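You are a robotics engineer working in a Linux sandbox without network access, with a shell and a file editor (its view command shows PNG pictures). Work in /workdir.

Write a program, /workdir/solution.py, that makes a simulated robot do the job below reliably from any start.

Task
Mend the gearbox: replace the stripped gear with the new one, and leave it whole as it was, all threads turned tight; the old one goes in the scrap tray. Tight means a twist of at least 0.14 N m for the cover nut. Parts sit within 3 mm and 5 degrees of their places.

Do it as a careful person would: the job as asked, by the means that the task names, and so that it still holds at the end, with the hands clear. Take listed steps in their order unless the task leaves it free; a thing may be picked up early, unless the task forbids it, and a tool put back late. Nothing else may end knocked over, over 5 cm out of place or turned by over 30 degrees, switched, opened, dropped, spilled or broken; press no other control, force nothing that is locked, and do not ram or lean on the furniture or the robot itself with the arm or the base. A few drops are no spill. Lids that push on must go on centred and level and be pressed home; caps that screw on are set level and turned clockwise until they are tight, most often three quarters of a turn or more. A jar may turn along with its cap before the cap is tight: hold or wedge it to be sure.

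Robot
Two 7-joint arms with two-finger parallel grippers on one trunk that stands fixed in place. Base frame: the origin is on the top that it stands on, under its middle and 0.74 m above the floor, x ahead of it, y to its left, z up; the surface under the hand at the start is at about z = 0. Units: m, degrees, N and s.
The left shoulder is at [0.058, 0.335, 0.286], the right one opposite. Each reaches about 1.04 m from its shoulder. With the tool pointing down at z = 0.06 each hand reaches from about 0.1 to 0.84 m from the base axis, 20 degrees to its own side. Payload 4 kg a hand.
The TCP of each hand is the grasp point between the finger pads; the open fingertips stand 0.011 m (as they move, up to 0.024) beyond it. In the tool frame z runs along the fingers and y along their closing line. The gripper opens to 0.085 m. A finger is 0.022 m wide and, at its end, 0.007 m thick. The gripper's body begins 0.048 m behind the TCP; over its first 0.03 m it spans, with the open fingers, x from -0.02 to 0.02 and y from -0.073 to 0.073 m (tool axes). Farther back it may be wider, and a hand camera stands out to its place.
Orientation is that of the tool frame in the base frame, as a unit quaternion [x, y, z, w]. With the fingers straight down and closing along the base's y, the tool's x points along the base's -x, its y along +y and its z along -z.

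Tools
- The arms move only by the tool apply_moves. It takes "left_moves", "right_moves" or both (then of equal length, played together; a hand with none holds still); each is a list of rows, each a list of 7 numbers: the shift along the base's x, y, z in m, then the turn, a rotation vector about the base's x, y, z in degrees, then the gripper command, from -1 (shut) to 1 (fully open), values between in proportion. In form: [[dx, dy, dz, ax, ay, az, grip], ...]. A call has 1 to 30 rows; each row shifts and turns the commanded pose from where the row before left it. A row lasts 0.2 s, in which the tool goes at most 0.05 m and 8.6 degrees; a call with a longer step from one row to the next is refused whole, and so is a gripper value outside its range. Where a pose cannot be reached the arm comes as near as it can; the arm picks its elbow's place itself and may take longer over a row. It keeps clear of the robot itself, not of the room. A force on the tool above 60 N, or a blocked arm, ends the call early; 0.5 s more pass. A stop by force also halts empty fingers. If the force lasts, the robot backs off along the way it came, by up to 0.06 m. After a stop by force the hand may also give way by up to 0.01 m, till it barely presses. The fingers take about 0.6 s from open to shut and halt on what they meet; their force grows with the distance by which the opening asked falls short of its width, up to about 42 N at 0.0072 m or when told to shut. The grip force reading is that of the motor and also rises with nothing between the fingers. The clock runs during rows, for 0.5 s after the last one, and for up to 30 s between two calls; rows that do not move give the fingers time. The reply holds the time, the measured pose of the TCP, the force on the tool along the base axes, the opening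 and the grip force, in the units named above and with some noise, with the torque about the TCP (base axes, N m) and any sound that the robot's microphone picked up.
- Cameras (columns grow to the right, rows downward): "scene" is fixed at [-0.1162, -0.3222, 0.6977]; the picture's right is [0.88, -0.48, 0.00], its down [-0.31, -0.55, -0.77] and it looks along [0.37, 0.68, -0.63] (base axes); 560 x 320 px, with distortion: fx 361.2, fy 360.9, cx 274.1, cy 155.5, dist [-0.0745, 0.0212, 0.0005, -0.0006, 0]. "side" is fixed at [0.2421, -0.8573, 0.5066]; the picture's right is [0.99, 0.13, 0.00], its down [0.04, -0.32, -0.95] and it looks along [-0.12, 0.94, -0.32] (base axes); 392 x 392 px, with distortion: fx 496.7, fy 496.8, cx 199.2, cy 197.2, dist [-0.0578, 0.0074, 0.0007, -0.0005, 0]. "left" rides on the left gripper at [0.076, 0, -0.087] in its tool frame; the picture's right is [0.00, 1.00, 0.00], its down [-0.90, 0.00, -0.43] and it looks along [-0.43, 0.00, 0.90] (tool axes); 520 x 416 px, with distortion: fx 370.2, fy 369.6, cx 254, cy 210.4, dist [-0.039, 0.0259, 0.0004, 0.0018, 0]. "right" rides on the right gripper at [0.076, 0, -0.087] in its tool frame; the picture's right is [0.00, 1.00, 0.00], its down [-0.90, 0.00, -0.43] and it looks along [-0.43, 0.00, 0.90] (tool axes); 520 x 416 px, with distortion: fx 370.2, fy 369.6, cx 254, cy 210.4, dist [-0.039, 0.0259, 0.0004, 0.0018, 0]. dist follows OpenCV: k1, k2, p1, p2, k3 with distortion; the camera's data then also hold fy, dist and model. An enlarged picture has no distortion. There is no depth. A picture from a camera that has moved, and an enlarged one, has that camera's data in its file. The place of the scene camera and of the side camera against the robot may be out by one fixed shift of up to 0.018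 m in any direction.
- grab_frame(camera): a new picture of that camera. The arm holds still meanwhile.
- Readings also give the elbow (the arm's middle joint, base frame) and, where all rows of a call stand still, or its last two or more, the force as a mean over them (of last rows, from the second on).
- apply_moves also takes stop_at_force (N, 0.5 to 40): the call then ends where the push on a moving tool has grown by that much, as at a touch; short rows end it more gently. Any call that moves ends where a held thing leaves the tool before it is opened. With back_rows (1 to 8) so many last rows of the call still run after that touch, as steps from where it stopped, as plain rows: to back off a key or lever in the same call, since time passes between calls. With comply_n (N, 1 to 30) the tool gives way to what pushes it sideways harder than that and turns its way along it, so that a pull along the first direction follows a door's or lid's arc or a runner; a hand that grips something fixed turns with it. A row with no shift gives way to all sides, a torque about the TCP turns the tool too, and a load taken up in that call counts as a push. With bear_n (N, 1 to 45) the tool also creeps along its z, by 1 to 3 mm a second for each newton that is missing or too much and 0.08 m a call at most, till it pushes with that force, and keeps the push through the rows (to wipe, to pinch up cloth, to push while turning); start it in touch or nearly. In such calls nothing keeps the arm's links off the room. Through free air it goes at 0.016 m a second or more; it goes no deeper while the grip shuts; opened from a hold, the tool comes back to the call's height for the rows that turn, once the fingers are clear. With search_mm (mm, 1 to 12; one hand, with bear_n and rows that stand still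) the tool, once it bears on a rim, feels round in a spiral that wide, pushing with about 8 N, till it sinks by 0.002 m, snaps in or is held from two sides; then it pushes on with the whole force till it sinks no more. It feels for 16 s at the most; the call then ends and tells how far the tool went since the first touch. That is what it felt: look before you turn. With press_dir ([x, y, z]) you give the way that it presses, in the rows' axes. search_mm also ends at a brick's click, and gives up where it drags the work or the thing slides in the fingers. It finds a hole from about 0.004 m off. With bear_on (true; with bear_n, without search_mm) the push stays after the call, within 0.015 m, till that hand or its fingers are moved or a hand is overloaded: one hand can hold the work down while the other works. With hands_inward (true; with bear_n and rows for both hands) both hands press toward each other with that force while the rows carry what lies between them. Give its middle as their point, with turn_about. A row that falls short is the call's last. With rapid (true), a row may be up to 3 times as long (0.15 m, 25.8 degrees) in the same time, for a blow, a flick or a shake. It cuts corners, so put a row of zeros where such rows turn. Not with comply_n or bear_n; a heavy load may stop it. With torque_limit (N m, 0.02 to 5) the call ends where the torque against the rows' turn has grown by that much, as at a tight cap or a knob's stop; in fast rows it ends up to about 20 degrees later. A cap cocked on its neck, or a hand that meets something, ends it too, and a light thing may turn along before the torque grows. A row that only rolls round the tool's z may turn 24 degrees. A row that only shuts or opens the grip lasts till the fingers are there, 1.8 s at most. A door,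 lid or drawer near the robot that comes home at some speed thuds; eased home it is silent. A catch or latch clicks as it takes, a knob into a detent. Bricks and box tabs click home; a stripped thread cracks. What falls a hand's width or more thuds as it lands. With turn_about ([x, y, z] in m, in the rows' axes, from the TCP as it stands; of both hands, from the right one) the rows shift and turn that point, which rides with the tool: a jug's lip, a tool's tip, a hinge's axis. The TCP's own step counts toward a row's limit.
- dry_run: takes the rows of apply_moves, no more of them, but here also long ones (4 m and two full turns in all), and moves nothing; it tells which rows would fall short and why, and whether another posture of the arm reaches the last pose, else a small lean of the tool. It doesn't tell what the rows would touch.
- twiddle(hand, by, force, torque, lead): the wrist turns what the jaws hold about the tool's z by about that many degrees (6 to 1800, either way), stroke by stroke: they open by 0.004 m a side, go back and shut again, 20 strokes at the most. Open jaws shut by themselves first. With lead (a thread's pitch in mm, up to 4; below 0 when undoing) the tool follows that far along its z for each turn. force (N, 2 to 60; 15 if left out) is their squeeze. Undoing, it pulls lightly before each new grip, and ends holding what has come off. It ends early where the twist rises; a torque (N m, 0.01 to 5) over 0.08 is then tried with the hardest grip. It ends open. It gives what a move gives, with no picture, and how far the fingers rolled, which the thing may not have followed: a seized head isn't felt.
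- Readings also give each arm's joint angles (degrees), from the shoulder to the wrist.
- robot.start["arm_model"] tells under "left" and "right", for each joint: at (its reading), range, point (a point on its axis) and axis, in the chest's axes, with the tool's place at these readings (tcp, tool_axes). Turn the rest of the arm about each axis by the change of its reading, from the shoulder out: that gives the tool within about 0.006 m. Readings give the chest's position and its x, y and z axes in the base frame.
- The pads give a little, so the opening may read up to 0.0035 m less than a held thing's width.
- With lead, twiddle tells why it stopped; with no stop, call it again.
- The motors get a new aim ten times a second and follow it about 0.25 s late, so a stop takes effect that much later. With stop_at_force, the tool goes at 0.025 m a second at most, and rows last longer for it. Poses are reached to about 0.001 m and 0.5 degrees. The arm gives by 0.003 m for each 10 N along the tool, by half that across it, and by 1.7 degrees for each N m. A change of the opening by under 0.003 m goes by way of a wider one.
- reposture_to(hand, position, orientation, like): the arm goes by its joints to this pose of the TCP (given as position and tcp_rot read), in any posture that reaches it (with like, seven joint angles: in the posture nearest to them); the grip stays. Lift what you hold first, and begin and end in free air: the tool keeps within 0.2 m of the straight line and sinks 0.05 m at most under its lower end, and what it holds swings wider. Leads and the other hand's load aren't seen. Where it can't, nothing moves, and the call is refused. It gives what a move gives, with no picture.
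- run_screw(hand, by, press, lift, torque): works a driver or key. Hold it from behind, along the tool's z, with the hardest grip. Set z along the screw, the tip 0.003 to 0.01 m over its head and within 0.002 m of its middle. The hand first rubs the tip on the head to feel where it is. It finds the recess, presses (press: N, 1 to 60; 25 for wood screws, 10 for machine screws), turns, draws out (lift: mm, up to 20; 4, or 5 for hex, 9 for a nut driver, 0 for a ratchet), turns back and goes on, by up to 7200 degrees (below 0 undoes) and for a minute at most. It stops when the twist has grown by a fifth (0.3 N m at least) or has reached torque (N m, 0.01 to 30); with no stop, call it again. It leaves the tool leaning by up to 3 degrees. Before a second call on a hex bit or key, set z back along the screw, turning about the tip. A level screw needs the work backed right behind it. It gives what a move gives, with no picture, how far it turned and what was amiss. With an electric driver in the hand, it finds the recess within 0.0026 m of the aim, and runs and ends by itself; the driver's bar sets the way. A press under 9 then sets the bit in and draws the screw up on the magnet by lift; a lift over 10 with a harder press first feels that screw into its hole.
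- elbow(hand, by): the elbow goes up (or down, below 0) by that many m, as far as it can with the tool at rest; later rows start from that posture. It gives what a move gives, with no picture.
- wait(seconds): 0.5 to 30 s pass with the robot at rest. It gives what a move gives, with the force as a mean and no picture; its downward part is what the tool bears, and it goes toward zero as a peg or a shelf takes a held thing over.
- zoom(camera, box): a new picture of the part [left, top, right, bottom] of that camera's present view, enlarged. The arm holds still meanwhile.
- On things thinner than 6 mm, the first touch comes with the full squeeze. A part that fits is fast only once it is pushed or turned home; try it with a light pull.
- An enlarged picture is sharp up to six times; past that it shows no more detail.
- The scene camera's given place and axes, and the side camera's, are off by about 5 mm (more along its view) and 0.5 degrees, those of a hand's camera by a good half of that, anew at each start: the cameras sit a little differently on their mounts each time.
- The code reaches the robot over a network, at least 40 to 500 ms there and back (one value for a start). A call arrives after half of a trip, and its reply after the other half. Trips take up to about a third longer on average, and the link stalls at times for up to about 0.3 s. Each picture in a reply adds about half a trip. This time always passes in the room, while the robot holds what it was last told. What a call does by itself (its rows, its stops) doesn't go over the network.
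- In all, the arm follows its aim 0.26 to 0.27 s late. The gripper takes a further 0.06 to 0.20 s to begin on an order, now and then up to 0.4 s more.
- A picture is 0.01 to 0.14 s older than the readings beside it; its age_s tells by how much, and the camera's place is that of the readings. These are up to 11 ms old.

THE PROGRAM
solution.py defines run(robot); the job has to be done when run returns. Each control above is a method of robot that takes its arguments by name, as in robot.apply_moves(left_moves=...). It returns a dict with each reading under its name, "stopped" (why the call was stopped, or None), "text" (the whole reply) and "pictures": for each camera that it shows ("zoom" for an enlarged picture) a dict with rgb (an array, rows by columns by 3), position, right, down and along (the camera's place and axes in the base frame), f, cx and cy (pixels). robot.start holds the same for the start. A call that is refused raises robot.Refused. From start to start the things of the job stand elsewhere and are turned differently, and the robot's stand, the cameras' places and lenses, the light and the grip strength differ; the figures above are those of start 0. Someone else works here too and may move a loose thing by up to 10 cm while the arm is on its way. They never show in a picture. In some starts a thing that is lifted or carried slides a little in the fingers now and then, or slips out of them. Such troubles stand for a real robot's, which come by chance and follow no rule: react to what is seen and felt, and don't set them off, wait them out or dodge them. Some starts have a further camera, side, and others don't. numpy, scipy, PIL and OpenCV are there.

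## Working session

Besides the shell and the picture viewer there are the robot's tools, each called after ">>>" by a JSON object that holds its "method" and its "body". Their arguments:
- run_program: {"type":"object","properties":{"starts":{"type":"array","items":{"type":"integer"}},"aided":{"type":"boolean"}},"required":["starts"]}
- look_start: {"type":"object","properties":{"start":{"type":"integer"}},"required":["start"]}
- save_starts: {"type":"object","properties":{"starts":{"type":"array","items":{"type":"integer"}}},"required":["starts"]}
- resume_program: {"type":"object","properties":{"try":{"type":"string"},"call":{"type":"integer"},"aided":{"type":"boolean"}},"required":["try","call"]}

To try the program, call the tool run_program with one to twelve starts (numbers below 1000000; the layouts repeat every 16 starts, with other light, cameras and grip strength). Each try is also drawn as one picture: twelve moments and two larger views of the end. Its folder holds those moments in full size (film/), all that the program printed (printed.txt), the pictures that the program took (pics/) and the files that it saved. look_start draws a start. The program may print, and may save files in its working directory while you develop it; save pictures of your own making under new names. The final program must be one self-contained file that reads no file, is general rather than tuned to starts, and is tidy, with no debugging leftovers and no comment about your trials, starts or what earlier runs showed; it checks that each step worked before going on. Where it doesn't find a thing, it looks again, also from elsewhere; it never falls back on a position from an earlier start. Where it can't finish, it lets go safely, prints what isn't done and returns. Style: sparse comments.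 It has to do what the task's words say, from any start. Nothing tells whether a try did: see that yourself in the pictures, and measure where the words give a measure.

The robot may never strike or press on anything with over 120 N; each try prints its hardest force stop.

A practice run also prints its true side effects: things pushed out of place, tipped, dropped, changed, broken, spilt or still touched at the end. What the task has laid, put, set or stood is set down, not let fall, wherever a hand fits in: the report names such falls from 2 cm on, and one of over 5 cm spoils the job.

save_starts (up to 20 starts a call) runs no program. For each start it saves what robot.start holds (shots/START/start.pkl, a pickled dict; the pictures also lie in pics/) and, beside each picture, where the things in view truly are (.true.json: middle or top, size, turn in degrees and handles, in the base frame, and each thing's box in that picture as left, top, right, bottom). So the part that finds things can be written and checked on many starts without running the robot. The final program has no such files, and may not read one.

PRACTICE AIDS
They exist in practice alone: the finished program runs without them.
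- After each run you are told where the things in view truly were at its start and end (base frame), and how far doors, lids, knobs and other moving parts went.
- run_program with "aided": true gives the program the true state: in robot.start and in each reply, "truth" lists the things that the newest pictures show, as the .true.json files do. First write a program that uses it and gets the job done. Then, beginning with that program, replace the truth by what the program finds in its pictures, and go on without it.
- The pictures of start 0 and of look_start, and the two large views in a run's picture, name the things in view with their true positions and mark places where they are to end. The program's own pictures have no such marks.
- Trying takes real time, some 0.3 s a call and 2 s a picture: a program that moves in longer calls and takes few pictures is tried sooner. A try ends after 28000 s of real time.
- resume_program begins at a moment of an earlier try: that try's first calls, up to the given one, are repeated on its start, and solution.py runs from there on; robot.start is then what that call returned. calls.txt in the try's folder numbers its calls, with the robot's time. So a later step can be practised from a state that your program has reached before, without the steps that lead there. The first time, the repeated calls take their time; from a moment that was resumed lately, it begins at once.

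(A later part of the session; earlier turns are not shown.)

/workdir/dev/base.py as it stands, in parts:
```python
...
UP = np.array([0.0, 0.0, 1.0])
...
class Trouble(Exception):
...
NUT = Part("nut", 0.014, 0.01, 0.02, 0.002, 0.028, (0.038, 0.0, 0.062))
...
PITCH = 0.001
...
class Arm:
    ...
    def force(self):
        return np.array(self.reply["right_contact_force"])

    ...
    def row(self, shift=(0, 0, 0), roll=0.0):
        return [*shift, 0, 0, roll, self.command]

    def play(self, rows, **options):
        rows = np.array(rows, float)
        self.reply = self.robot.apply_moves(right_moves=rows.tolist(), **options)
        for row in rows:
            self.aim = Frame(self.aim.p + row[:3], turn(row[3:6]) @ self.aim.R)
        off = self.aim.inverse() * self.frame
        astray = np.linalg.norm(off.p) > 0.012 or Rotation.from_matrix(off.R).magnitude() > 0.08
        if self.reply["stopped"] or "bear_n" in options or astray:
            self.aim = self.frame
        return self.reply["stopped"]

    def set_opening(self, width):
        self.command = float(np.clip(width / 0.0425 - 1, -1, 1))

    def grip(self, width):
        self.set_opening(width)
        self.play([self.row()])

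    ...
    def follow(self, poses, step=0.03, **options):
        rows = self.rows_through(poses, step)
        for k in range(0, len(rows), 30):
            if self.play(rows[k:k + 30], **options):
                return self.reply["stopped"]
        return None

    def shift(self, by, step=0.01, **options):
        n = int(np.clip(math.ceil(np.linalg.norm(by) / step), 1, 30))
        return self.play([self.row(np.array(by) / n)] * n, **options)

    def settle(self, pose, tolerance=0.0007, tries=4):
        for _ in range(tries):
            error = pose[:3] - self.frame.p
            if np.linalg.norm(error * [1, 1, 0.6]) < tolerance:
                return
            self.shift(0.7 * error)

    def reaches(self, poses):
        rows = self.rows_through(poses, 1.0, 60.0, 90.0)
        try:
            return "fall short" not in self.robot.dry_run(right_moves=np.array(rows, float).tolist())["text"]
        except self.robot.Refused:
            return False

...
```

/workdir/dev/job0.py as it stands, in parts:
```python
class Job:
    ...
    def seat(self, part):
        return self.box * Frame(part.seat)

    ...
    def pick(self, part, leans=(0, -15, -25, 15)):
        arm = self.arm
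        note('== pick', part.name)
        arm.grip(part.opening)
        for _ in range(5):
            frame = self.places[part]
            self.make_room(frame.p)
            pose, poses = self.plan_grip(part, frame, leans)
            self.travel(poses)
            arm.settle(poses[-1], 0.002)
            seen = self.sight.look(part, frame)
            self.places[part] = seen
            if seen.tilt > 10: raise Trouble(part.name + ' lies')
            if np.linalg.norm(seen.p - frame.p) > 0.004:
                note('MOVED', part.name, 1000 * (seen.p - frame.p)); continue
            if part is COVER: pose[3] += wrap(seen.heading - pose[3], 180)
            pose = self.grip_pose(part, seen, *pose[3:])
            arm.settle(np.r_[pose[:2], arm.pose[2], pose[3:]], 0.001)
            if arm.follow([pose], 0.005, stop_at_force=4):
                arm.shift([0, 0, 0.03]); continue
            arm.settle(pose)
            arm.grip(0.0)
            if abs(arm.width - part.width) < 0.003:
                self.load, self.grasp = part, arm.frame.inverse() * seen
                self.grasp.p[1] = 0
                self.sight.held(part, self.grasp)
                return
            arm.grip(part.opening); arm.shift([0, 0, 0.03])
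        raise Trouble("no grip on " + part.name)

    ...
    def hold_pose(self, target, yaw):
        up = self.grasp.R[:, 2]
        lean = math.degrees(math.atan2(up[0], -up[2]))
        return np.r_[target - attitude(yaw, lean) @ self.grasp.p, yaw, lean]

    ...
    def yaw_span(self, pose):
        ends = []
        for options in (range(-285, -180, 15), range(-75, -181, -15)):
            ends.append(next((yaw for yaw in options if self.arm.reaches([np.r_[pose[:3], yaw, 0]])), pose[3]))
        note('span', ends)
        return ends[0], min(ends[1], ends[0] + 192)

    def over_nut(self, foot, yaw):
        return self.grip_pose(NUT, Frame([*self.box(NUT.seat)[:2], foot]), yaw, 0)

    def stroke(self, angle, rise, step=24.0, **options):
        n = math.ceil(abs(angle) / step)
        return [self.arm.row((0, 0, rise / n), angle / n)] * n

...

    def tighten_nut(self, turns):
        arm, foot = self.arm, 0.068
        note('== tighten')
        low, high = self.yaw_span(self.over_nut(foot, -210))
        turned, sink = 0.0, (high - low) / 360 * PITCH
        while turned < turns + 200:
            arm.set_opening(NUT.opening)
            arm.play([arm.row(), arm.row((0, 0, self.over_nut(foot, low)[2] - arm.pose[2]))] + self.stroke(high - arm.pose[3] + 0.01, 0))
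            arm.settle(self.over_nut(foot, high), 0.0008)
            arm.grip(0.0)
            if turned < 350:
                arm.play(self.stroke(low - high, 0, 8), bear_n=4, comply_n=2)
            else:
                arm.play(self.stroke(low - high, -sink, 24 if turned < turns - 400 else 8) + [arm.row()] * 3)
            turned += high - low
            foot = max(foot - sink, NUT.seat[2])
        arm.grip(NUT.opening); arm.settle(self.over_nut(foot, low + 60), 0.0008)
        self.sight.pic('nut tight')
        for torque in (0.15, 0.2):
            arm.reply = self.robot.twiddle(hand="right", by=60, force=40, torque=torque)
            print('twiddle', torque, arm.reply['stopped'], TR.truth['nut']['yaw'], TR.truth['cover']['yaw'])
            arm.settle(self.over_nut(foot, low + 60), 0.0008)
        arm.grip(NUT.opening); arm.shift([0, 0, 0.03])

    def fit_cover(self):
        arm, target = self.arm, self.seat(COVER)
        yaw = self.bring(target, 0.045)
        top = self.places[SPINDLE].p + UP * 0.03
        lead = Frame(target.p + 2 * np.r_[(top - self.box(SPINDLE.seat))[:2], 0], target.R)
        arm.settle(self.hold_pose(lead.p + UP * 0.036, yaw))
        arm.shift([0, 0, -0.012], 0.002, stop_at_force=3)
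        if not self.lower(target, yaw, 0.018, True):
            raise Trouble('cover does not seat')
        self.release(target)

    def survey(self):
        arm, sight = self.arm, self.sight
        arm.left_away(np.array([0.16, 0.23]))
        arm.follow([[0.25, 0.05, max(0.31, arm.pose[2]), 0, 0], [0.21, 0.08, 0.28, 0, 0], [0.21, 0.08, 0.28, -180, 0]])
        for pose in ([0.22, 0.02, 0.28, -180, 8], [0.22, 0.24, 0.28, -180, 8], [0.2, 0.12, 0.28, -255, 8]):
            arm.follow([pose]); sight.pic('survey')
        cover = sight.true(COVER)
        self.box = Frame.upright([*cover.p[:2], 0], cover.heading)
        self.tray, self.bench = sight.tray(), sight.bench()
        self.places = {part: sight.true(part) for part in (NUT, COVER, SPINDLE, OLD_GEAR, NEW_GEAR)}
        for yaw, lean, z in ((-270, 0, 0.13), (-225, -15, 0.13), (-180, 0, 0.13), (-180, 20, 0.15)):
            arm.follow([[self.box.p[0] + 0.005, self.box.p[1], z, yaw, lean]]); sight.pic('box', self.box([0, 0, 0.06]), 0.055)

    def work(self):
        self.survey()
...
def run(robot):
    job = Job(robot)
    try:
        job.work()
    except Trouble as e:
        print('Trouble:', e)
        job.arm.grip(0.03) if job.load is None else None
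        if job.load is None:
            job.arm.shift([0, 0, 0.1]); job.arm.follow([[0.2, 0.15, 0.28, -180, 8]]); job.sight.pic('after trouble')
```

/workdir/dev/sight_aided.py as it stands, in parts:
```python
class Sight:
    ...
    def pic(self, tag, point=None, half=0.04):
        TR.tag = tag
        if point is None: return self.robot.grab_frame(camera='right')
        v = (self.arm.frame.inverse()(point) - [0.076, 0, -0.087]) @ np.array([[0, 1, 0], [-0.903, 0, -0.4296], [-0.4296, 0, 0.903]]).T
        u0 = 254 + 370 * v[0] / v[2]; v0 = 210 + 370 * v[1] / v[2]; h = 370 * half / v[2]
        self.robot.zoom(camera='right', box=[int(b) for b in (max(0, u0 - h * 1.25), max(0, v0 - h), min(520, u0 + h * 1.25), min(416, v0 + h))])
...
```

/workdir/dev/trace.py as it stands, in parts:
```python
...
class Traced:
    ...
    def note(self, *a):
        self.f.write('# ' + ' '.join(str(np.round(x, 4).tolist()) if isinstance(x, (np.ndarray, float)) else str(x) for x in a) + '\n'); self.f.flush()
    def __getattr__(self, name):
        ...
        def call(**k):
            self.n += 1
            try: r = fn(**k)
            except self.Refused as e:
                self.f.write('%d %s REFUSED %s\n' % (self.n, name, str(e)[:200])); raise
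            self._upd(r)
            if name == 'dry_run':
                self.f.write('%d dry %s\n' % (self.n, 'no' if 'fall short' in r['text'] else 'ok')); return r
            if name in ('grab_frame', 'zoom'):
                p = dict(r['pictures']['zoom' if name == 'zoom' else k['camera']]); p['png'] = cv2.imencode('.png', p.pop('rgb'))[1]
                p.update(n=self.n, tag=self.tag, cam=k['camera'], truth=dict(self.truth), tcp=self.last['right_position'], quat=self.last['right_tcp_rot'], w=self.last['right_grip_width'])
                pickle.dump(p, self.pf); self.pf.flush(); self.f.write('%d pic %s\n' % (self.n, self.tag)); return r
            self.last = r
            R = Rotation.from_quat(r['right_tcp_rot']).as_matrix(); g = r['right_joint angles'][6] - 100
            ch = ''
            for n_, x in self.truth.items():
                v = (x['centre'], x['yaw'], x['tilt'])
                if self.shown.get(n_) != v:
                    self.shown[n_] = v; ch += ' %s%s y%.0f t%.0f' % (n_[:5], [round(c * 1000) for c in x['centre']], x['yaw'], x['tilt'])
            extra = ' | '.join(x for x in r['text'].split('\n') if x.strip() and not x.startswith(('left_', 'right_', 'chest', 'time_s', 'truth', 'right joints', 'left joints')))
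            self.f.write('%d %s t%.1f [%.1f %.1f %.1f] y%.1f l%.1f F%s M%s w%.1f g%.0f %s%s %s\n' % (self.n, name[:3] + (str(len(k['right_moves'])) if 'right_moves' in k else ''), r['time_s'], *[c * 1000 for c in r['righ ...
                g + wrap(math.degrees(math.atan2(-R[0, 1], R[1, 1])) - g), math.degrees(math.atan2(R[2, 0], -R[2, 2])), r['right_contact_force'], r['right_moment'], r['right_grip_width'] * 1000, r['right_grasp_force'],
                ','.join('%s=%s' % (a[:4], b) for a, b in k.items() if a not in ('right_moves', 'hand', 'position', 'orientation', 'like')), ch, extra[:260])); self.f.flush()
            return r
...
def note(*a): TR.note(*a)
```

View /workdir/tmp/a.png

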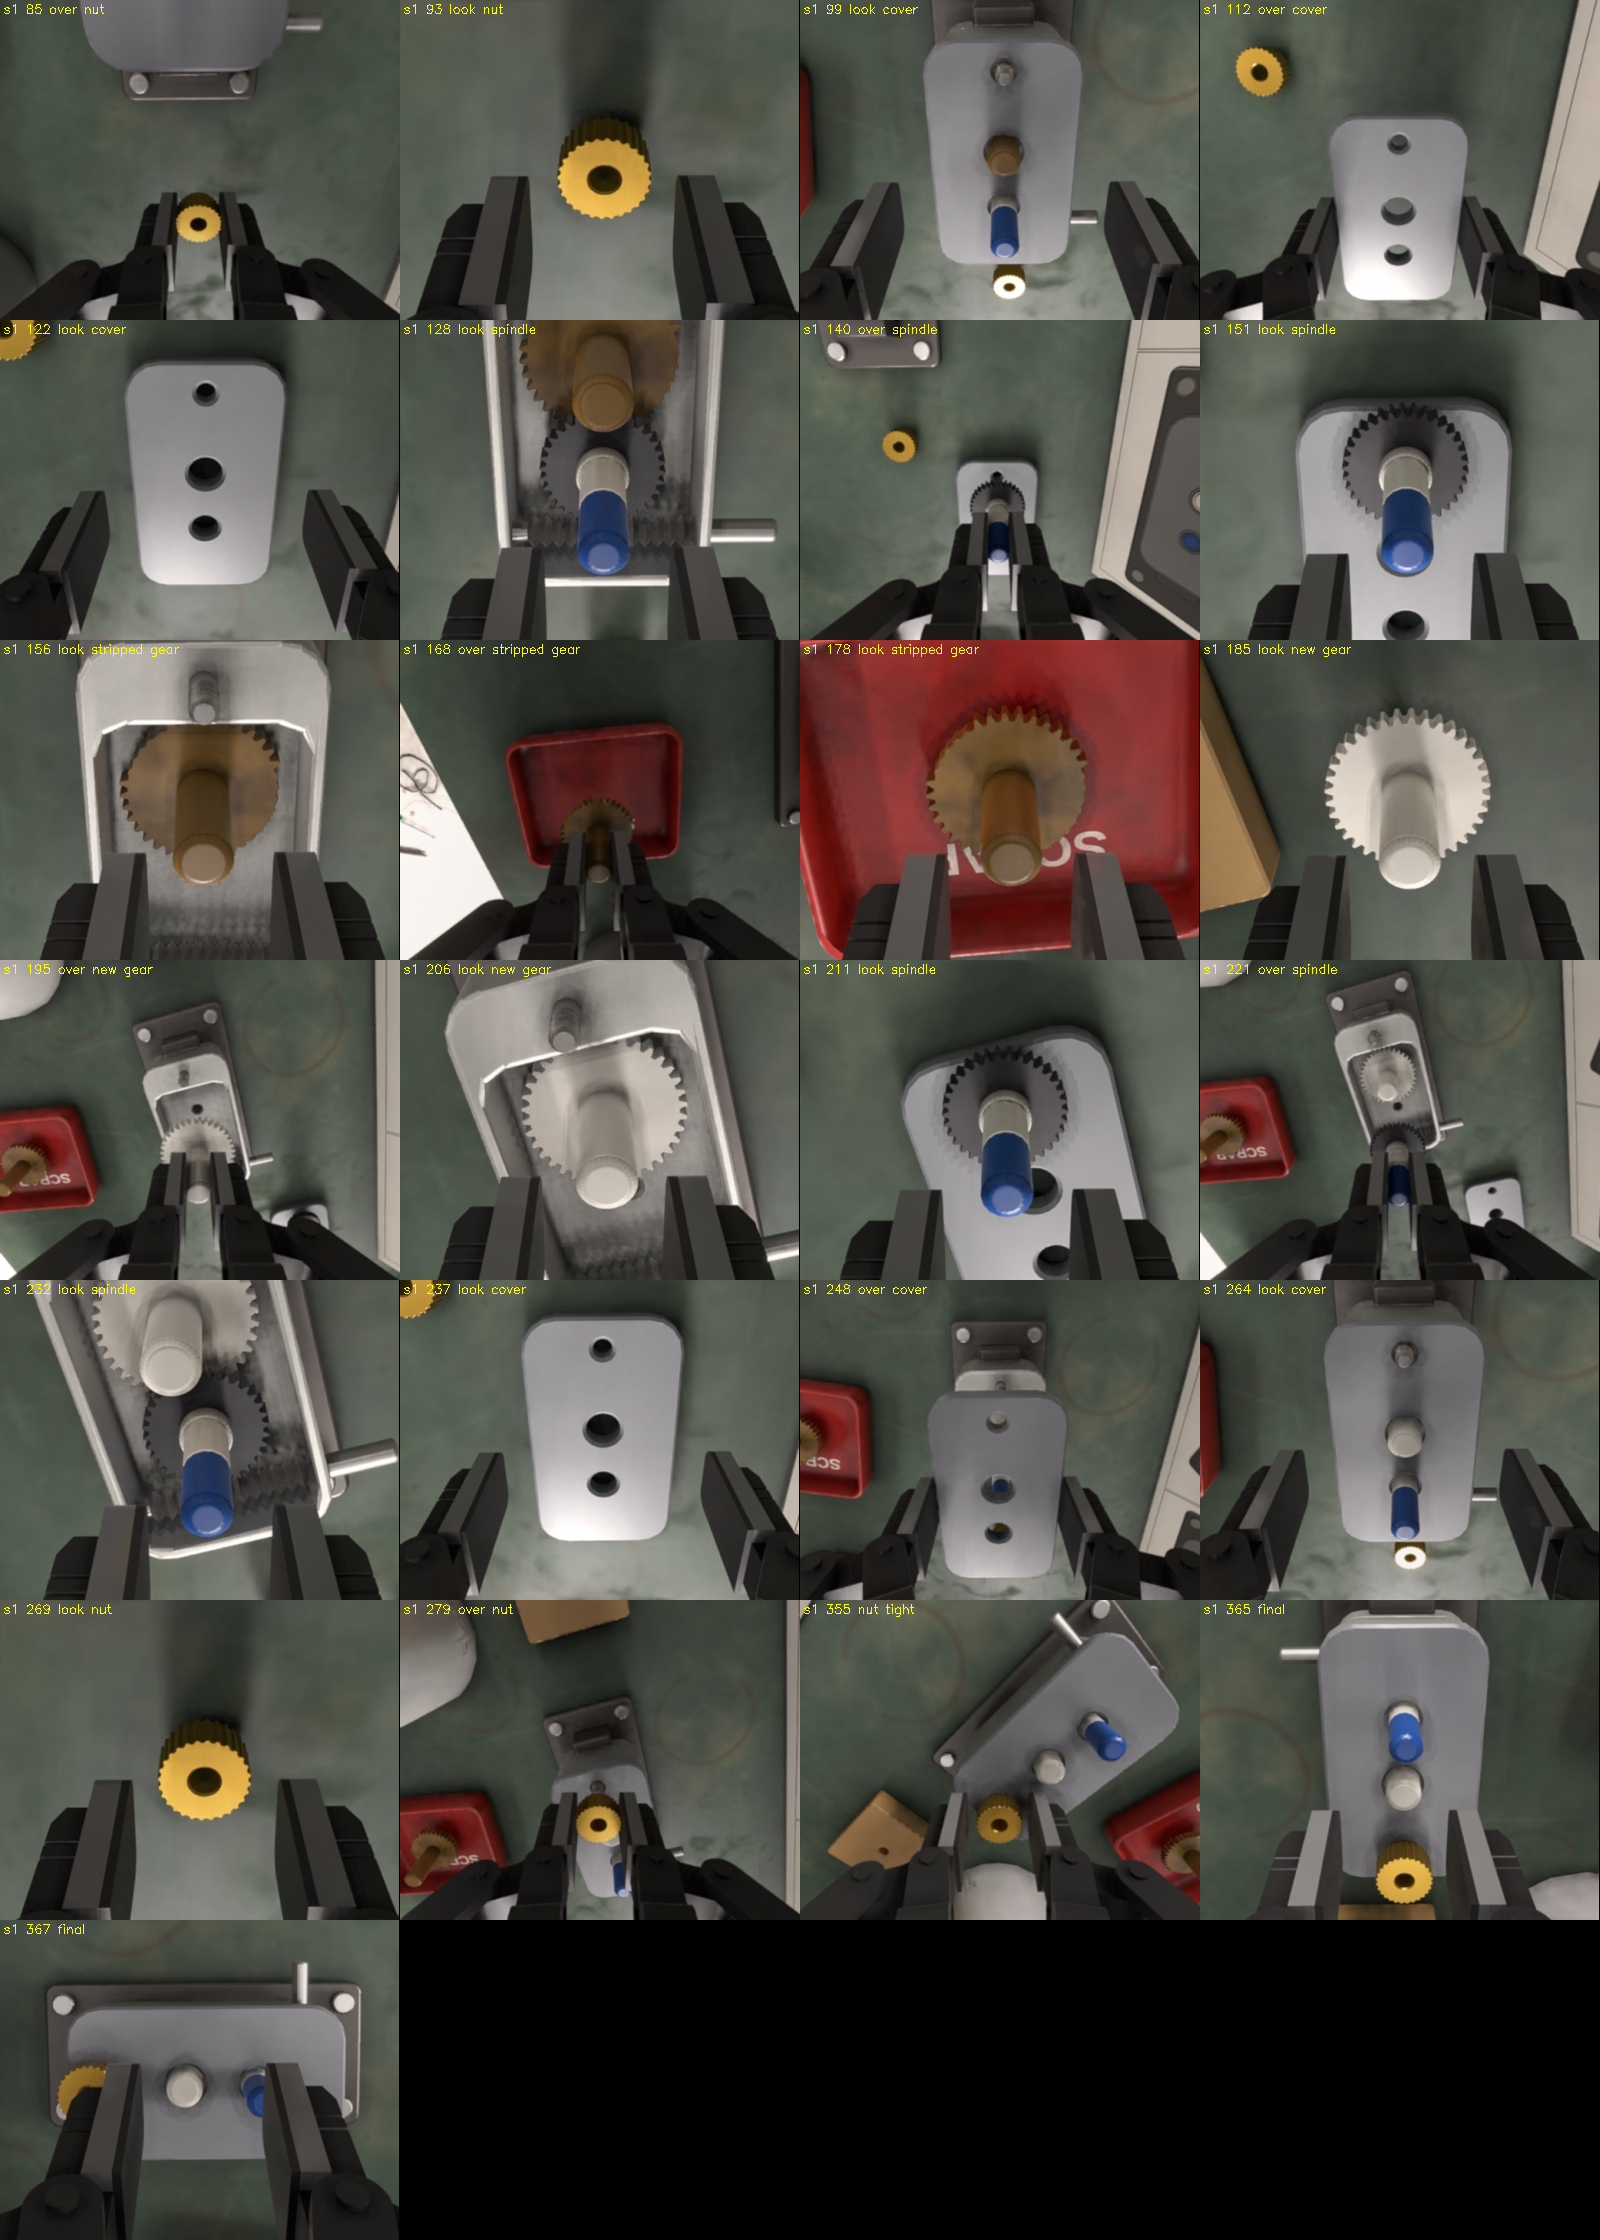

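```bash
cd /workdir; python3 - <<'EOF'
import re
s=open('dev/base.py').read()
s=s.replace("""astray = np.linalg.norm(off.p) > 0.012 or Rotation.from_matrix(off.R).magnitude() > 0.08""","""astray = np.linalg.norm(off.p) > 0.012 + np.linalg.norm(self.force) / 1300 or Rotation.from_matrix(off.R).magnitude() > 0.08""")
open('dev/base.py','w').write(s)
s=open('dev/job0.py').read()
a=s.index("    def tighten_nut"); b=s.index("    def fit_cover")
s=s[:a]+'''    def regrip_nut(self, foot, yaw):
        arm = self.arm
        arm.set_opening(NUT.opening)
        goal = self.over_nut(foot, yaw)
        arm.play([arm.row(), arm.row(goal[:3] - arm.aim.p)] + self.stroke(yaw - arm.pose[3] + 0.01, 0))
        arm.settle(goal, 0.0008)
        arm.grip(0.0)
        if abs(arm.width - NUT.width) > 0.003:
            raise Trouble("no hold on the nut")

    def rise_to(self, z):
        for _ in range(4):
            if self.arm.pose[2] > z - 0.002:
                return
            self.arm.shift([0, 0, z - self.arm.aim.p[2]])

    def tighten_nut(self, turns):
        arm, foot = self.arm, 0.068
        note('== tighten')
        low, high = self.yaw_span(self.over_nut(foot, -210))
        turned, sink = 0.0, (high - low) / 360 * PITCH
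        while turned < turns + 200:
            self.regrip_nut(foot, high)
            if turned < 350:
                arm.play(self.stroke(low - high, 0, 8), bear_n=4, comply_n=2)
            else:
                arm.play(self.stroke(low - high, -sink, 24 if turned < turns - 500 else 8), torque_limit=0.08)
            turned += high - low
            foot = max(foot - sink, NUT.seat[2])
        note('== slip')
        for _ in range(3):
            self.regrip_nut(foot, (low + high) / 2 + 30)
            arm.play(self.stroke(-60, 0, 2), torque_limit=0.19)
        self.sight.pic('nut tight')
        note('== press')
        arm.grip(NUT.opening)
        top = self.over_nut(foot + NUT.height, (low + high) / 2 + 15)
        self.rise_to(top[2] + 0.002)
        arm.grip(0.012)
        for _ in range(3):
            arm.follow([top + [0, 0, 0.002, 0, 0]]); arm.settle(top + [0, 0, 0.002, 0, 0])
            arm.shift([0, 0, -0.008], 0.002, stop_at_force=4)
            arm.shift([0, 0, -0.012], 0.002)
            arm.shift([0, 0, -(48 - arm.force[2]) / 3300], 0.002)
            arm.play(self.stroke(-30, 0, 1), torque_limit=0.2)
            self.rise_to(top[2] + 0.002)
        arm.shift([0, 0, 0.03]); arm.grip(0.085)

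'''+s[b:]
s=s.replace("""        arm.settle(self.hold_pose(lead.p + UP * 0.036, yaw))
""","""        arm.follow([self.hold_pose(lead.p + UP * 0.036, yaw)]); arm.settle(self.hold_pose(lead.p + UP * 0.036, yaw))
""")
s=s.replace("""            arm.settle(np.r_[pose[:2], arm.pose[2], pose[3:]], 0.001)
""","""            if abs(pose[3] - arm.pose[3]) > 0.7: arm.follow([np.r_[pose[:2], arm.pose[2], pose[3:]]])
            arm.settle(np.r_[pose[:2], arm.pose[2], pose[3:]], 0.001)
""")
s=s.replace("""((-270, 0, 0.13), (-225, -15, 0.13), (-180, 0, 0.13), (-180, 20, 0.15)):""","""((-270, 0, 0.14), (-225, -15, 0.13), (-180, 20, 0.19), (-135, 0, 0.12), (-90, 0, 0.14)):""")
s=s.replace("""            arm.follow([[self.box.p[0] + 0.005, self.box.p[1], z, yaw, lean]]); sight.pic('box', self.box([0, 0, 0.06]), 0.055)

    def work""","""            pose = [self.box.p[0] + 0.005, self.box.p[1] + 0.01, z, yaw, lean]
            if arm.reaches([pose]): arm.follow([pose]); sight.pic('box', self.box([0.005, 0, 0.06]), 0.06)

    def work""")
s=s.replace("""            job.arm.shift([0, 0, 0.1]); job.arm.follow([[0.2, 0.15, 0.28, -180, 8]]); job.sight.pic('after trouble')""","""            job.arm.shift([0, 0, 0.1]); job.arm.grip(0.085)
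            for pose in ([0.22, 0.02, 0.28, -180, 8], [0.22, 0.24, 0.28, -180, 8], [0.2, 0.12, 0.28, -255, 8]):
                job.arm.follow([pose]); job.sight.pic('after trouble')""")
open('dev/job0.py','w').write(s)
s=open('dev/trace.py').read()
s=s.replace("'right joints', 'left joints'","'right joints', 'left joints'")
open('dev/trace.py','w').write(s)
EOF
grep -n "extra =" dev/trace.py | cut -c1-250; cat dev/base.py dev/sight_aided.py dev/job0.py dev/trace.py > solution.py; python3 -c "import ast;ast.parse(open('/workdir/solution.py').read())"
```

```text
37:            extra = ' | '.join(x for x in r['text'].split('\n') if x.strip() and not x.startswith(('left_', 'right_', 'chest', 'time_s', 'truth', 'right joints', 'left joints')))
```

>>> {"method": "run_program", "body": {"starts": [0,2,3,4,5,6,7,8,9,10,11,12], "aided": true}}

```text
start 0: the program ran to its end; ended at 582 s after 434 calls; force stops 0; side effects: none; picture: runs/029_start0/film.png
truly, at the start (base frame, m): new gear middle [0.262, 0.419, 0.024], turned -95.0 degrees; clutch spindle middle [0.16, 0.173, 0.057], turned -90.0 degrees; gear cover middle [0.16, 0.19, 0.058], turned -90.0 degrees; cover nut middle [0.16, 0.228, 0.069], turned -90.0 degrees; stripped gear middle [0.16, 0.197, 0.046], turned -90.0 degrees; scrap tray top [0.177, 0.039, 0.004], turned -106.0 degrees; gearbox leaflet middle [0.391, 0.153, 0.133], turned -89.0 degrees; scrap tray middle [0.177, 0.039, 0.013], turned -106.0 degrees; former cheek middle [0.213, -0.192, 0.02], turned -88.0 degrees; former cheek middle [0.125, -0.192, 0.02], turned -90.0 degrees; cheek rest middle [0.125, -0.192, 0.009], turned -90.0 degrees; gear block middle [0.17, 0.335, 0.009], turned -90.0 degrees; coil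 former leaflet middle [0.384, -0.36, 0.133], turned -90.0 degrees
truly, at the end (base frame, m): new gear middle [0.161, 0.197, 0.047], turned -99.0 degrees; clutch spindle middle [0.163, 0.172, 0.057], turned -154.0 degrees; gear cover middle [0.162, 0.19, 0.058], turned -86.0 degrees; cover nut middle [0.16, 0.228, 0.069], turned 32.0 degrees; stripped gear middle [0.177, 0.039, 0.028], turned -90.0 degrees; scrap tray top [0.177, 0.039, 0.004], turned -106.0 degrees; gear block middle [0.17, 0.335, 0.009], turned -90.0 degrees; scrap tray middle [0.177, 0.039, 0.013], turned -106.0 degrees; gearbox leaflet middle [0.391, 0.153, 0.133], turned -89.0 degrees; former cheek middle [0.125, -0.192, 0.02], turned -90.0 degrees; former cheek middle [0.213, -0.192, 0.02], turned -88.0 degrees; cheek rest middle [0.125, -0.192, 0.009], turned -90.0 degrees
sim 582 s, real 972 s, 434 calls

start 2: the program ran to its end; ended at 288 s after 173 calls; force stops 0; side effects: none; picture: runs/029_start2/film.png
truly, at the start (base frame, m): new gear middle [0.241, 0.186, 0.024], turned 70.0 degrees; clutch spindle middle [0.16, 0.173, 0.057], turned -90.0 degrees; gear cover middle [0.16, 0.19, 0.058], turned -90.0 degrees; cover nut middle [0.16, 0.228, 0.069], turned -90.0 degrees; stripped gear middle [0.16, 0.197, 0.046], turned -90.0 degrees; scrap tray top [0.044, 0.172, 0.004], turned -12.0 degrees; gearbox leaflet middle [0.391, 0.178, 0.133], turned -90.0 degrees; former cheek middle [0.213, -0.192, 0.02], turned -88.0 degrees; gear block middle [0.17, 0.335, 0.009], turned -90.0 degrees; former cheek middle [0.125, -0.192, 0.02], turned -90.0 degrees; scrap tray middle [0.044, 0.172, 0.013], turned -12.0 degrees; cheek rest middle [0.125, -0.192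, 0.009], turned -90.0 degrees
truly, at the end (base frame, m): new gear middle [0.215, 0.293, 0.02], turned 62.0 degrees; clutch spindle middle [0.222, 0.056, 0.031], turned -90.0 degrees; gear cover middle [0.222, 0.018, 0.004], turned -90.0 degrees; cover nut middle [0.164, 0.078, 0.007], turned 54.0 degrees; stripped gear middle [0.044, 0.173, 0.028], turned -91.0 degrees; scrap tray top [0.044, 0.172, 0.004], turned -12.0 degrees; gearbox leaflet middle [0.391, 0.178, 0.133], turned -90.0 degrees; scrap tray middle [0.044, 0.172, 0.013], turned -12.0 degrees; gear block middle [0.17, 0.335, 0.009], turned -90.0 degrees; former cheek middle [0.213, -0.192, 0.02], turned -88.0 degrees; former cheek middle [0.125, -0.192, 0.02], turned -90.0 degrees; narrow wedge block middle [0.065, 0.985, 0.009], turned -90.0 degrees; cheek rest middle [0.125, -0.192, 0.009], turned -90.0 degrees; former cheek middle [0.037, -0.192, 0.02], turned -92.0 degrees
Trouble: new gear lies
sim 288 s, real 394 s, 173 calls

start 3: the program ran to its end; ended at 563 s after 372 calls; force stops 0; side effects: none; picture: runs/029_start3/film.png
truly, at the start (base frame, m): new gear middle [0.238, 0.304, 0.024], turned 177.0 degrees; clutch spindle middle [0.16, 0.173, 0.057], turned -90.0 degrees; gear cover middle [0.16, 0.19, 0.058], turned -90.0 degrees; cover nut middle [0.16, 0.228, 0.069], turned -90.0 degrees; stripped gear middle [0.16, 0.197, 0.046], turned -90.0 degrees; scrap tray top [0.141, 0.032, 0.004], turned -103.0 degrees; gearbox leaflet middle [0.384, 0.193, 0.133], turned -89.0 degrees; scrap tray middle [0.141, 0.032, 0.013], turned -103.0 degrees; former cheek middle [0.213, -0.192, 0.02], turned -88.0 degrees; former cheek middle [0.125, -0.192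, 0.02], turned -90.0 degrees; coil former leaflet middle [0.384, -0.36, 0.133], turned -90.0 degrees; cheek rest middle [0.125, -0.192, 0.009], turned -90.0 degrees
truly, at the end (base frame, m): new gear middle [0.161, 0.197, 0.047], turned 174.0 degrees; clutch spindle middle [0.163, 0.172, 0.057], turned -161.0 degrees; gear cover middle [0.162, 0.19, 0.058], turned -86.0 degrees; cover nut middle [0.16, 0.228, 0.069], turned 43.0 degrees; stripped gear middle [0.141, 0.031, 0.028], turned -90.0 degrees; scrap tray top [0.141, 0.032, 0.004], turned -103.0 degrees; gear block middle [0.17, 0.335, 0.009], turned -90.0 degrees; scrap tray middle [0.141, 0.032, 0.013], turned -103.0 degrees; gearbox leaflet middle [0.384, 0.193, 0.133], turned -89.0 degrees; former cheek middle [0.125, -0.192, 0.02], turned -90.0 degrees; former cheek middle [0.213, -0.192, 0.02], turned -88.0 degrees; cheek rest middle [0.125, -0.192, 0.009], turned -90.0 degrees; former cheek middle [0.037, -0.192, 0.02], turned -92.0 degrees
sim 563 s, real 878 s, 372 calls

start 4: the program ran to its end; ended at 681 s after 354 calls; force stops 0; side effects: none; picture: runs/029_start4/film.png
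truly, at the start (base frame, m): new gear middle [0.05, 0.146, 0.024], turned -16.0 degrees; clutch spindle middle [0.16, 0.173, 0.057], turned -90.0 degrees; gear cover middle [0.16, 0.19, 0.058], turned -90.0 degrees; cover nut middle [0.16, 0.228, 0.069], turned -90.0 degrees; stripped gear middle [0.16, 0.197, 0.046], turned -90.0 degrees; scrap tray top [0.123, 0.037, 0.004], turned -91.0 degrees; gearbox leaflet middle [0.36, 0.206, 0.133], turned -85.0 degrees; scrap tray middle [0.123, 0.037, 0.013], turned -91.0 degrees; former cheek middle [0.213, -0.192, 0.02], turned -88.0 degrees; former cheek middle [0.125, -0.192, 0.02], turned -90.0 degrees; gear block middle [0.17, 0.335, 0.009], turned -90.0 degrees; cheek rest middle [0.125, -0.192, 0.009], turned -90.0 degrees; coil former leaflet middle [0.384, -0.36, 0.133], turned -90.0 degrees
truly, at the end (base frame, m): new gear middle [0.161, 0.197, 0.047], turned -9.0 degrees; clutch spindle middle [0.163, 0.172, 0.057], turned -89.0 degrees; gear cover middle [0.162, 0.19, 0.058], turned -86.0 degrees; cover nut middle [0.16, 0.228, 0.069], turned 27.0 degrees; stripped gear middle [0.123, 0.037, 0.028], turned -90.0 degrees; scrap tray top [0.123, 0.037, 0.004], turned -91.0 degrees; gearbox leaflet middle [0.36, 0.206, 0.133], turned -85.0 degrees; gear block middle [0.17, 0.335, 0.009], turned -90.0 degrees; scrap tray middle [0.123, 0.037, 0.013], turned -91.0 degrees; former cheek middle [0.125, -0.192, 0.02], turned -90.0 degrees; former cheek middle [0.213, -0.192, 0.02], turned -88.0 degrees; cheek rest middle [0.125, -0.192, 0.009], turned -90.0 degrees; former cheek middle [0.037, -0.192, 0.02], turned -92.0 degrees
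sim 680 s, real 962 s, 354 calls

start 5: the program ran to its end; ended at 182 s after 105 calls; force stops 0; side effects: sg nut is still touched; picture: runs/029_start5/film.png
truly, at the start (base frame, m): new gear middle [0.229, 0.102, 0.024], turned -15.0 degrees; clutch spindle middle [0.16, 0.223, 0.057], turned -90.0 degrees; gear cover middle [0.16, 0.24, 0.058], turned -90.0 degrees; cover nut middle [0.16, 0.278, 0.069], turned -90.0 degrees; stripped gear middle [0.16, 0.247, 0.046], turned -90.0 degrees; scrap tray top [0.071, 0.169, 0.004], turned -8.0 degrees; gearbox leaflet middle [0.385, 0.264, 0.133], turned -88.0 degrees; former cheek middle [0.213, -0.142, 0.02], turned -88.0 degrees; coil former leaflet middle [0.384, -0.31, 0.133], turned -90.0 degrees; gear block middle [0.17, 0.385, 0.009], turned -90.0 degrees; former cheek middle [0.125, -0.142, 0.02], turned -90.0 degrees
truly, at the end (base frame, m): new gear middle [0.229, 0.102, 0.024], turned -15.0 degrees; clutch spindle middle [0.16, 0.223, 0.057], turned -90.0 degrees; gear cover middle [0.16, 0.24, 0.058], turned -90.0 degrees; cover nut middle [0.161, 0.278, 0.081], turned 8.0 degrees; stripped gear middle [0.16, 0.247, 0.046], turned -90.0 degrees; scrap tray top [0.071, 0.169, 0.004], turned -8.0 degrees; gear block middle [0.17, 0.385, 0.009], turned -90.0 degrees; scrap tray middle [0.071, 0.169, 0.013], turned -8.0 degrees; gearbox leaflet middle [0.385, 0.264, 0.133], turned -88.0 degrees; former cheek middle [0.125, -0.142, 0.02], turned -90.0 degrees; former cheek middle [0.213, -0.142, 0.02], turned -88.0 degrees; cheek rest middle [0.125, -0.142, 0.009], turned -90.0 degrees; former cheek middle [0.037, -0.142, 0.02], turned -92.0 degrees
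Trouble: no room for the nut
sim 182 s, real 251 s, 105 calls

start 6: the program ran to its end; ended at 363 s after 334 calls; force stops 0; side effects: none; picture: runs/029_start6/film.png
truly, at the start (base frame, m): new gear middle [0.249, 0.389, 0.024], turned -141.0 degrees; clutch spindle middle [0.16, 0.173, 0.057], turned -90.0 degrees; gear cover middle [0.16, 0.19, 0.058], turned -90.0 degrees; cover nut middle [0.16, 0.228, 0.069], turned -90.0 degrees; stripped gear middle [0.16, 0.197, 0.046], turned -90.0 degrees; scrap tray top [0.209, 0.003, 0.004], turned -124.0 degrees; gearbox leaflet middle [0.389, 0.204, 0.133], turned -90.0 degrees; scrap tray middle [0.209, 0.003, 0.013], turned -124.0 degrees; gear block middle [0.17, 0.335, 0.009], turned -90.0 degrees; former cheek middle [0.213, -0.192, 0.02], turned -88.0 degrees; former cheek middle [0.125, -0.192, 0.02], turned -90.0 degrees
truly, at the end (base frame, m): new gear middle [0.16, 0.197, 0.046], turned -141.0 degrees; clutch spindle middle [0.16, 0.173, 0.057], turned -90.0 degrees; gear cover middle [0.16, 0.19, 0.058], turned -91.0 degrees; cover nut middle [0.135, 0.079, 0.007], turned 57.0 degrees; stripped gear middle [0.21, 0.003, 0.028], turned -93.0 degrees; scrap tray top [0.209, 0.003, 0.004], turned -124.0 degrees; gearbox leaflet middle [0.389, 0.204, 0.133], turned -90.0 degrees; scrap tray middle [0.209, 0.003, 0.013], turned -124.0 degrees; gear block middle [0.17, 0.335, 0.009], turned -90.0 degrees; former cheek middle [0.213, -0.192, 0.02], turned -88.0 degrees; former cheek middle [0.125, -0.192, 0.02], turned -90.0 degrees; cheek rest middle [0.125, -0.192, 0.009], turned -90.0 degrees
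LOST cover {'name': 'gear cover', 'centre': [0.16, 0.19, 0.058], 'size': [0.096, 0.054, 0.008], 'yaw': -91.0, 'tilt': 0, 'foot_top_z': [0.054, 0.062]}
Trouble: lost cover
sim 363 s, real 633 s, 334 calls

start 7: the program ran to its end; ended at 579 s after 368 calls; force stops 0; side effects: none; picture: runs/029_start7/film.png
truly, at the start (base frame, m): new gear middle [0.085, 0.101, 0.024], turned -32.0 degrees; clutch spindle middle [0.16, 0.173, 0.057], turned -90.0 degrees; gear cover middle [0.16, 0.19, 0.058], turned -90.0 degrees; cover nut middle [0.16, 0.228, 0.069], turned -90.0 degrees; stripped gear middle [0.16, 0.197, 0.046], turned -90.0 degrees; scrap tray top [0.168, -0.001, 0.004], turned -79.0 degrees; gearbox leaflet middle [0.379, 0.157, 0.133], turned -90.0 degrees; scrap tray middle [0.168, -0.001, 0.013], turned -79.0 degrees; former cheek middle [0.213, -0.192, 0.02], turned -88.0 degrees; former cheek middle [0.125, -0.192, 0.02], turned -90.0 degrees; coil former leaflet middle [0.384, -0.36, 0.133], turned -90.0 degrees; cheek rest middle [0.125, -0.192, 0.009], turned -90.0 degrees
truly, at the end (base frame, m): new gear middle [0.161, 0.197, 0.047], turned -38.0 degrees; clutch spindle middle [0.163, 0.173, 0.057], turned -160.0 degrees; gear cover middle [0.162, 0.19, 0.058], turned -86.0 degrees; cover nut middle [0.16, 0.228, 0.069], turned 50.0 degrees; stripped gear middle [0.168, -0.002, 0.028], turned -90.0 degrees; scrap tray top [0.168, -0.001, 0.004], turned -79.0 degrees; gear block middle [0.17, 0.335, 0.009], turned -90.0 degrees; gearbox leaflet middle [0.379, 0.157, 0.133], turned -90.0 degrees; scrap tray middle [0.168, -0.001, 0.013], turned -79.0 degrees; former cheek middle [0.125, -0.192, 0.02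], turned -90.0 degrees; former cheek middle [0.213, -0.192, 0.02], turned -88.0 degrees; cheek rest middle [0.125, -0.192, 0.009], turned -90.0 degrees; former cheek middle [0.037, -0.192, 0.02], turned -92.0 degrees
sim 578 s, real 875 s, 368 calls

start 8: the program ran to its end; ended at 202 s after 102 calls; force stops 0; side effects: none; picture: runs/029_start8/film.png
truly, at the start (base frame, m): new gear middle [0.242, 0.301, 0.024], turned -83.0 degrees; clutch spindle middle [0.16, 0.173, 0.057], turned -90.0 degrees; gear cover middle [0.16, 0.19, 0.058], turned -90.0 degrees; cover nut middle [0.16, 0.228, 0.069], turned -90.0 degrees; stripped gear middle [0.16, 0.197, 0.046], turned -90.0 degrees; scrap tray top [0.175, 0.06, 0.004], turned 11.0 degrees; gearbox leaflet middle [0.384, 0.19, 0.133], turned -90.0 degrees; scrap tray middle [0.175, 0.06, 0.013], turned 11.0 degrees; former cheek middle [0.213, -0.192, 0.02], turned -88.0 degrees; gear block middle [0.17, 0.335, 0.009], turned -90.0 degrees
truly, at the end (base frame, m): new gear middle [0.242, 0.301, 0.024], turned -83.0 degrees; clutch spindle middle [0.16, 0.173, 0.057], turned -90.0 degrees; gear cover middle [0.173, -0.053, 0.004], turned -96.0 degrees; cover nut middle [0.058, 0.124, 0.007], turned 62.0 degrees; stripped gear middle [0.16, 0.197, 0.046], turned -90.0 degrees; scrap tray top [0.175, 0.06, 0.004], turned 11.0 degrees; scrap tray middle [0.175, 0.06, 0.013], turned 11.0 degrees; former cheek middle [0.213, -0.192, 0.02], turned -88.0 degrees; former cheek middle [0.125, -0.192, 0.02], turned -90.0 degrees; cheek rest middle [0.125, -0.192, 0.009], turned -90.0 degrees; former cheek middle [0.037, -0.192, 0.02], turned -92.0 degrees; gearbox leaflet middle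 [0.384, 0.19, 0.133], turned -90.0 degrees; coil former leaflet middle [0.384, -0.36, 0.133], turned -90.0 degrees; gear block middle [0.17, 0.335, 0.009], turned -90.0 degrees
Trouble: stopped on the way
sim 202 s, real 259 s, 102 calls

start 9: the program ran to its end; ended at 526 s after 353 calls; force stops 0; side effects: none; picture: runs/029_start9/film.png
truly, at the start (base frame, m): new gear middle [0.041, 0.111, 0.024], turned -163.0 degrees; clutch spindle middle [0.16, 0.173, 0.057], turned -90.0 degrees; gear cover middle [0.16, 0.19, 0.058], turned -90.0 degrees; cover nut middle [0.16, 0.228, 0.069], turned -90.0 degrees; stripped gear middle [0.16, 0.197, 0.046], turned -90.0 degrees; scrap tray top [0.14, 0.022, 0.004], turned -74.0 degrees; gearbox leaflet middle [0.36, 0.202, 0.133], turned -92.0 degrees; scrap tray middle [0.14, 0.022, 0.013], turned -74.0 degrees; former cheek middle [0.213, -0.192, 0.02], turned -88.0 degrees; gear block middle [0.17, 0.335, 0.009], turned -90.0 degrees; former cheek middle [0.125, -0.192, 0.02], turned -90.0 degrees; coil former leaflet middle [0.384, -0.36, 0.133], turned -90.0 degrees; cheek rest middle [0.125, -0.192, 0.009], turned -90.0 degrees
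truly, at the end (base frame, m): new gear middle [0.161, 0.197, 0.047], turned -160.0 degrees; clutch spindle middle [0.163, 0.173, 0.057], turned -109.0 degrees; gear cover middle [0.162, 0.19, 0.058], turned -86.0 degrees; cover nut middle [0.16, 0.228, 0.069], turned 33.0 degrees; stripped gear middle [0.14, 0.023, 0.028], turned -90.0 degrees; scrap tray top [0.14, 0.022, 0.004], turned -74.0 degrees; gearbox leaflet middle [0.36, 0.202, 0.133], turned -92.0 degrees; gear block middle [0.17, 0.335, 0.009], turned -90.0 degrees; scrap tray middle [0.14, 0.022, 0.013], turned -74.0 degrees; former cheek middle [0.125, -0.192, 0.02], turned -90.0 degrees; former cheek middle [0.213, -0.192, 0.02], turned -88.0 degrees; cheek rest middle [0.125, -0.192, 0.009], turned -90.0 degrees; former cheek middle [0.037, -0.192, 0.02], turned -92.0 degrees
sim 526 s, real 849 s, 353 calls

start 10: the program ran to its end; ended at 586 s after 386 calls; force stops 0; side effects: none; picture: runs/029_start10/film.png
truly, at the start (base frame, m): new gear middle [0.064, 0.218, 0.024], turned -33.0 degrees; clutch spindle middle [0.16, 0.173, 0.057], turned -90.0 degrees; gear cover middle [0.16, 0.19, 0.058], turned -90.0 degrees; cover nut middle [0.16, 0.228, 0.069], turned -90.0 degrees; stripped gear middle [0.16, 0.197, 0.046], turned -90.0 degrees; scrap tray top [0.126, 0.012, 0.004], turned -117.0 degrees; gearbox leaflet middle [0.356, 0.119, 0.133], turned -91.0 degrees; former cheek middle [0.213, -0.192, 0.02], turned -88.0 degrees; scrap tray middle [0.126, 0.012, 0.013], turned -117.0 degrees
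truly, at the end (base frame, m): new gear middle [0.161, 0.197, 0.047], turned -67.0 degrees; clutch spindle middle [0.163, 0.173, 0.057], turned -89.0 degrees; gear cover middle [0.162, 0.19, 0.058], turned -86.0 degrees; cover nut middle [0.16, 0.228, 0.069], turned 39.0 degrees; stripped gear middle [0.125, 0.011, 0.028], turned -90.0 degrees; scrap tray top [0.126, 0.012, 0.004], turned -117.0 degrees; gear block middle [0.17, 0.335, 0.009], turned -90.0 degrees; gearbox leaflet middle [0.356, 0.119, 0.133], turned -91.0 degrees; scrap tray middle [0.126, 0.012, 0.013], turned -117.0 degrees; former cheek middle [0.125, -0.192, 0.02], turned -90.0 degrees; former cheek middle [0.213, -0.192, 0.02], turned -88.0 degrees; cheek rest middle [0.125, -0.192, 0.009], turned -90.0 degrees; former cheek middle [0.037, -0.192, 0.02], turned -92.0 degrees
sim 586 s, real 901 s, 386 calls

start 11: the program ran to its end; ended at 568 s after 365 calls; force stops 0; side effects: none; picture: runs/029_start11/film.png
truly, at the start (base frame, m): new gear middle [0.081, 0.05, 0.024], turned -161.0 degrees; clutch spindle middle [0.16, 0.173, 0.057], turned -90.0 degrees; gear cover middle [0.16, 0.19, 0.058], turned -90.0 degrees; cover nut middle [0.16, 0.228, 0.069], turned -90.0 degrees; stripped gear middle [0.16, 0.197, 0.046], turned -90.0 degrees; scrap tray top [0.196, 0.071, 0.004], turned -80.0 degrees; gearbox leaflet middle [0.362, 0.207, 0.133], turned -89.0 degrees; scrap tray middle [0.196, 0.071, 0.013], turned -80.0 degrees; former cheek middle [0.213, -0.192, 0.02], turned -88.0 degrees
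truly, at the end (base frame, m): new gear middle [0.161, 0.197, 0.046], turned 116.0 degrees; clutch spindle middle [0.163, 0.173, 0.057], turned -89.0 degrees; gear cover middle [0.162, 0.19, 0.058], turned -86.0 degrees; cover nut middle [0.16, 0.228, 0.069], turned 27.0 degrees; stripped gear middle [0.196, 0.071, 0.028], turned -90.0 degrees; scrap tray top [0.196, 0.071, 0.004], turned -80.0 degrees; scrap tray middle [0.196, 0.071, 0.013], turned -80.0 degrees; gearbox leaflet middle [0.362, 0.207, 0.133], turned -89.0 degrees; gear block middle [0.17, 0.335, 0.009], turned -90.0 degrees; former cheek middle [0.125, -0.192, 0.02], turned -90.0 degrees; former cheek middle [0.213, -0.192, 0.02], turned -88.0 degrees; cheek rest middle [0.125, -0.192, 0.009], turned -90.0 degrees; former cheek middle [0.037, -0.192, 0.02], turned -92.0 degrees
sim 568 s, real 907 s, 365 calls

start 12: the program ran to its end; ended at 778 s after 454 calls; force stops 0; side effects: none; picture: runs/029_start12/film.png
truly, at the start (base frame, m): new gear middle [0.264, 0.421, 0.024], turned 65.0 degrees; clutch spindle middle [0.16, 0.173, 0.057], turned -90.0 degrees; gear cover middle [0.16, 0.19, 0.058], turned -90.0 degrees; cover nut middle [0.16, 0.228, 0.069], turned -90.0 degrees; stripped gear middle [0.16, 0.197, 0.046], turned -90.0 degrees; scrap tray top [0.189, 0.03, 0.004], turned -87.0 degrees; gearbox leaflet middle [0.354, 0.138, 0.133], turned -93.0 degrees; scrap tray middle [0.189, 0.03, 0.013], turned -87.0 degrees; former cheek middle [0.213, -0.192, 0.02], turned -88.0 degrees; gear block middle [0.17, 0.335, 0.009], turned -90.0 degrees
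truly, at the end (base frame, m): new gear middle [0.161, 0.197, 0.046], turned 67.0 degrees; clutch spindle middle [0.163, 0.172, 0.057], turned -130.0 degrees; gear cover middle [0.162, 0.19, 0.058], turned -86.0 degrees; cover nut middle [0.16, 0.228, 0.069], turned 39.0 degrees; stripped gear middle [0.189, 0.029, 0.028], turned -90.0 degrees; scrap tray top [0.189, 0.03, 0.004], turned -87.0 degrees; gearbox leaflet middle [0.354, 0.138, 0.133], turned -93.0 degrees; gear block middle [0.17, 0.335, 0.009], turned -90.0 degrees; scrap tray middle [0.189, 0.03, 0.013], turned -87.0 degrees; former cheek middle [0.125, -0.192, 0.02], turned -90.0 degrees; former cheek middle [0.213, -0.192, 0.02], turned -88.0 degrees; cheek rest middle [0.125, -0.192, 0.009], turned -90.0 degrees; former cheek middle [0.037, -0.192, 0.02], turned -92.0 degrees
sim 778 s, real 1136 s, 454 calls
```

```bash
cd /workdir; for s in 0 2 3 4 5 6 7 8 9 10 11 12; do echo "--- $s grip $(grep -o ' g[0-9]* ' runs/029_start$s/log.txt | tr -d ' g' | sort -n | tail -1)"; grep -E 'SLID|MOVED|LOST|left the tool|sound|heard|thud' runs/029_start$s/log.txt | cut -c1-200 | head -8; done
```

```text
--- 0 grip 42
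414 app30 t543.7 [161.0 228.9 100.3] y-180.2 l0.1 F[0.0, -0.5, 1.0] M[-0.03, 0.02, 0.02] w12.3 g0 torq=0.2 stopped in row 8 (right hand): the held thing left the tool; the commanded pose is now the me
--- 2 grip 21
--- 3 grip 35
353 app30 t530.0 [160.1 229.0 100.3] y-176.3 l0.1 F[-1.2, -0.6, 0.8] M[0.03, 0.01, -0.03] w11.7 g0 torq=0.2 stopped in row 4 (right hand): the held thing left the tool; the commanded pose is now the m
--- 4 grip 30
--- 5 grip 41
--- 6 grip 22
# SLID stripped gear [0.0631, 0.3404, 2.401] tilt 0.0
# LOST cover [0.16, 0.19, 0.054] 0.0
--- 7 grip 42
361 app30 t568.4 [159.3 229.3 100.3] y-175.1 l0.3 F[-0.6, -0.4, 1.2] M[-0.06, 0.0, 0.04] w12.1 g0 torq=0.2 stopped in row 3 (right hand): the held thing left the tool; the commanded pose is now the me
--- 8 grip 45
# SLID nut [-0.542, 0.0471, 7.0981] tilt 0.0
102 app13 t202.3 [194.0 -52.1 88.4] y-90.2 l-0.1 F[1.7, -0.4, 0.0] M[0.04, 0.11, 0.0] w0.0 g30  cover[173, -53, 4] y-96 t0 coil [384, -360, 133] y-90 t0 stopped in row 13 (right hand): the held thing 
--- 9 grip 39
# SLID nut [1.2853, -0.3464, 0.8992] tilt 0.0
334 app30 t495.6 [160.6 228.9 100.2] y-178.6 l-0.1 F[-0.5, -0.3, 0.4] M[0.0, -0.04, 0.03] w11.7 g0 torq=0.2 stopped in row 6 (right hand): the held thing left the tool; the commanded pose is now the m
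340 app30 t503.3 [159.7 229.6 100.1] y-174.7 l-0.0 F[-1.4, -1.3, 0.5] M[-0.09, 0.0, 0.01] w11.6 g0 torq=0.2 stopped in row 3 (right hand): the held thing left the tool; the commanded pose is now the m
--- 10 grip 22
373 app30 t564.7 [160.9 228.4 100.3] y-180.0 l0.3 F[0.0, -0.8, 1.0] M[0.04, 0.01, -0.02] w12.0 g0 torq=0.2 nut[160, 228, 69] y39 t0 stopped in row 7 (right hand): the held thing left the tool; the com
378 app5 t570.7 [159.6 229.5 100.2] y-174.0 l-0.0 F[0.8, -0.4, 0.7] M[0.01, -0.01, -0.02] w11.8 g0  stopped in row 4 (right hand): the held thing left the tool; the commanded pose is now the measured 
--- 11 grip 26
--- 12 grip 46
```

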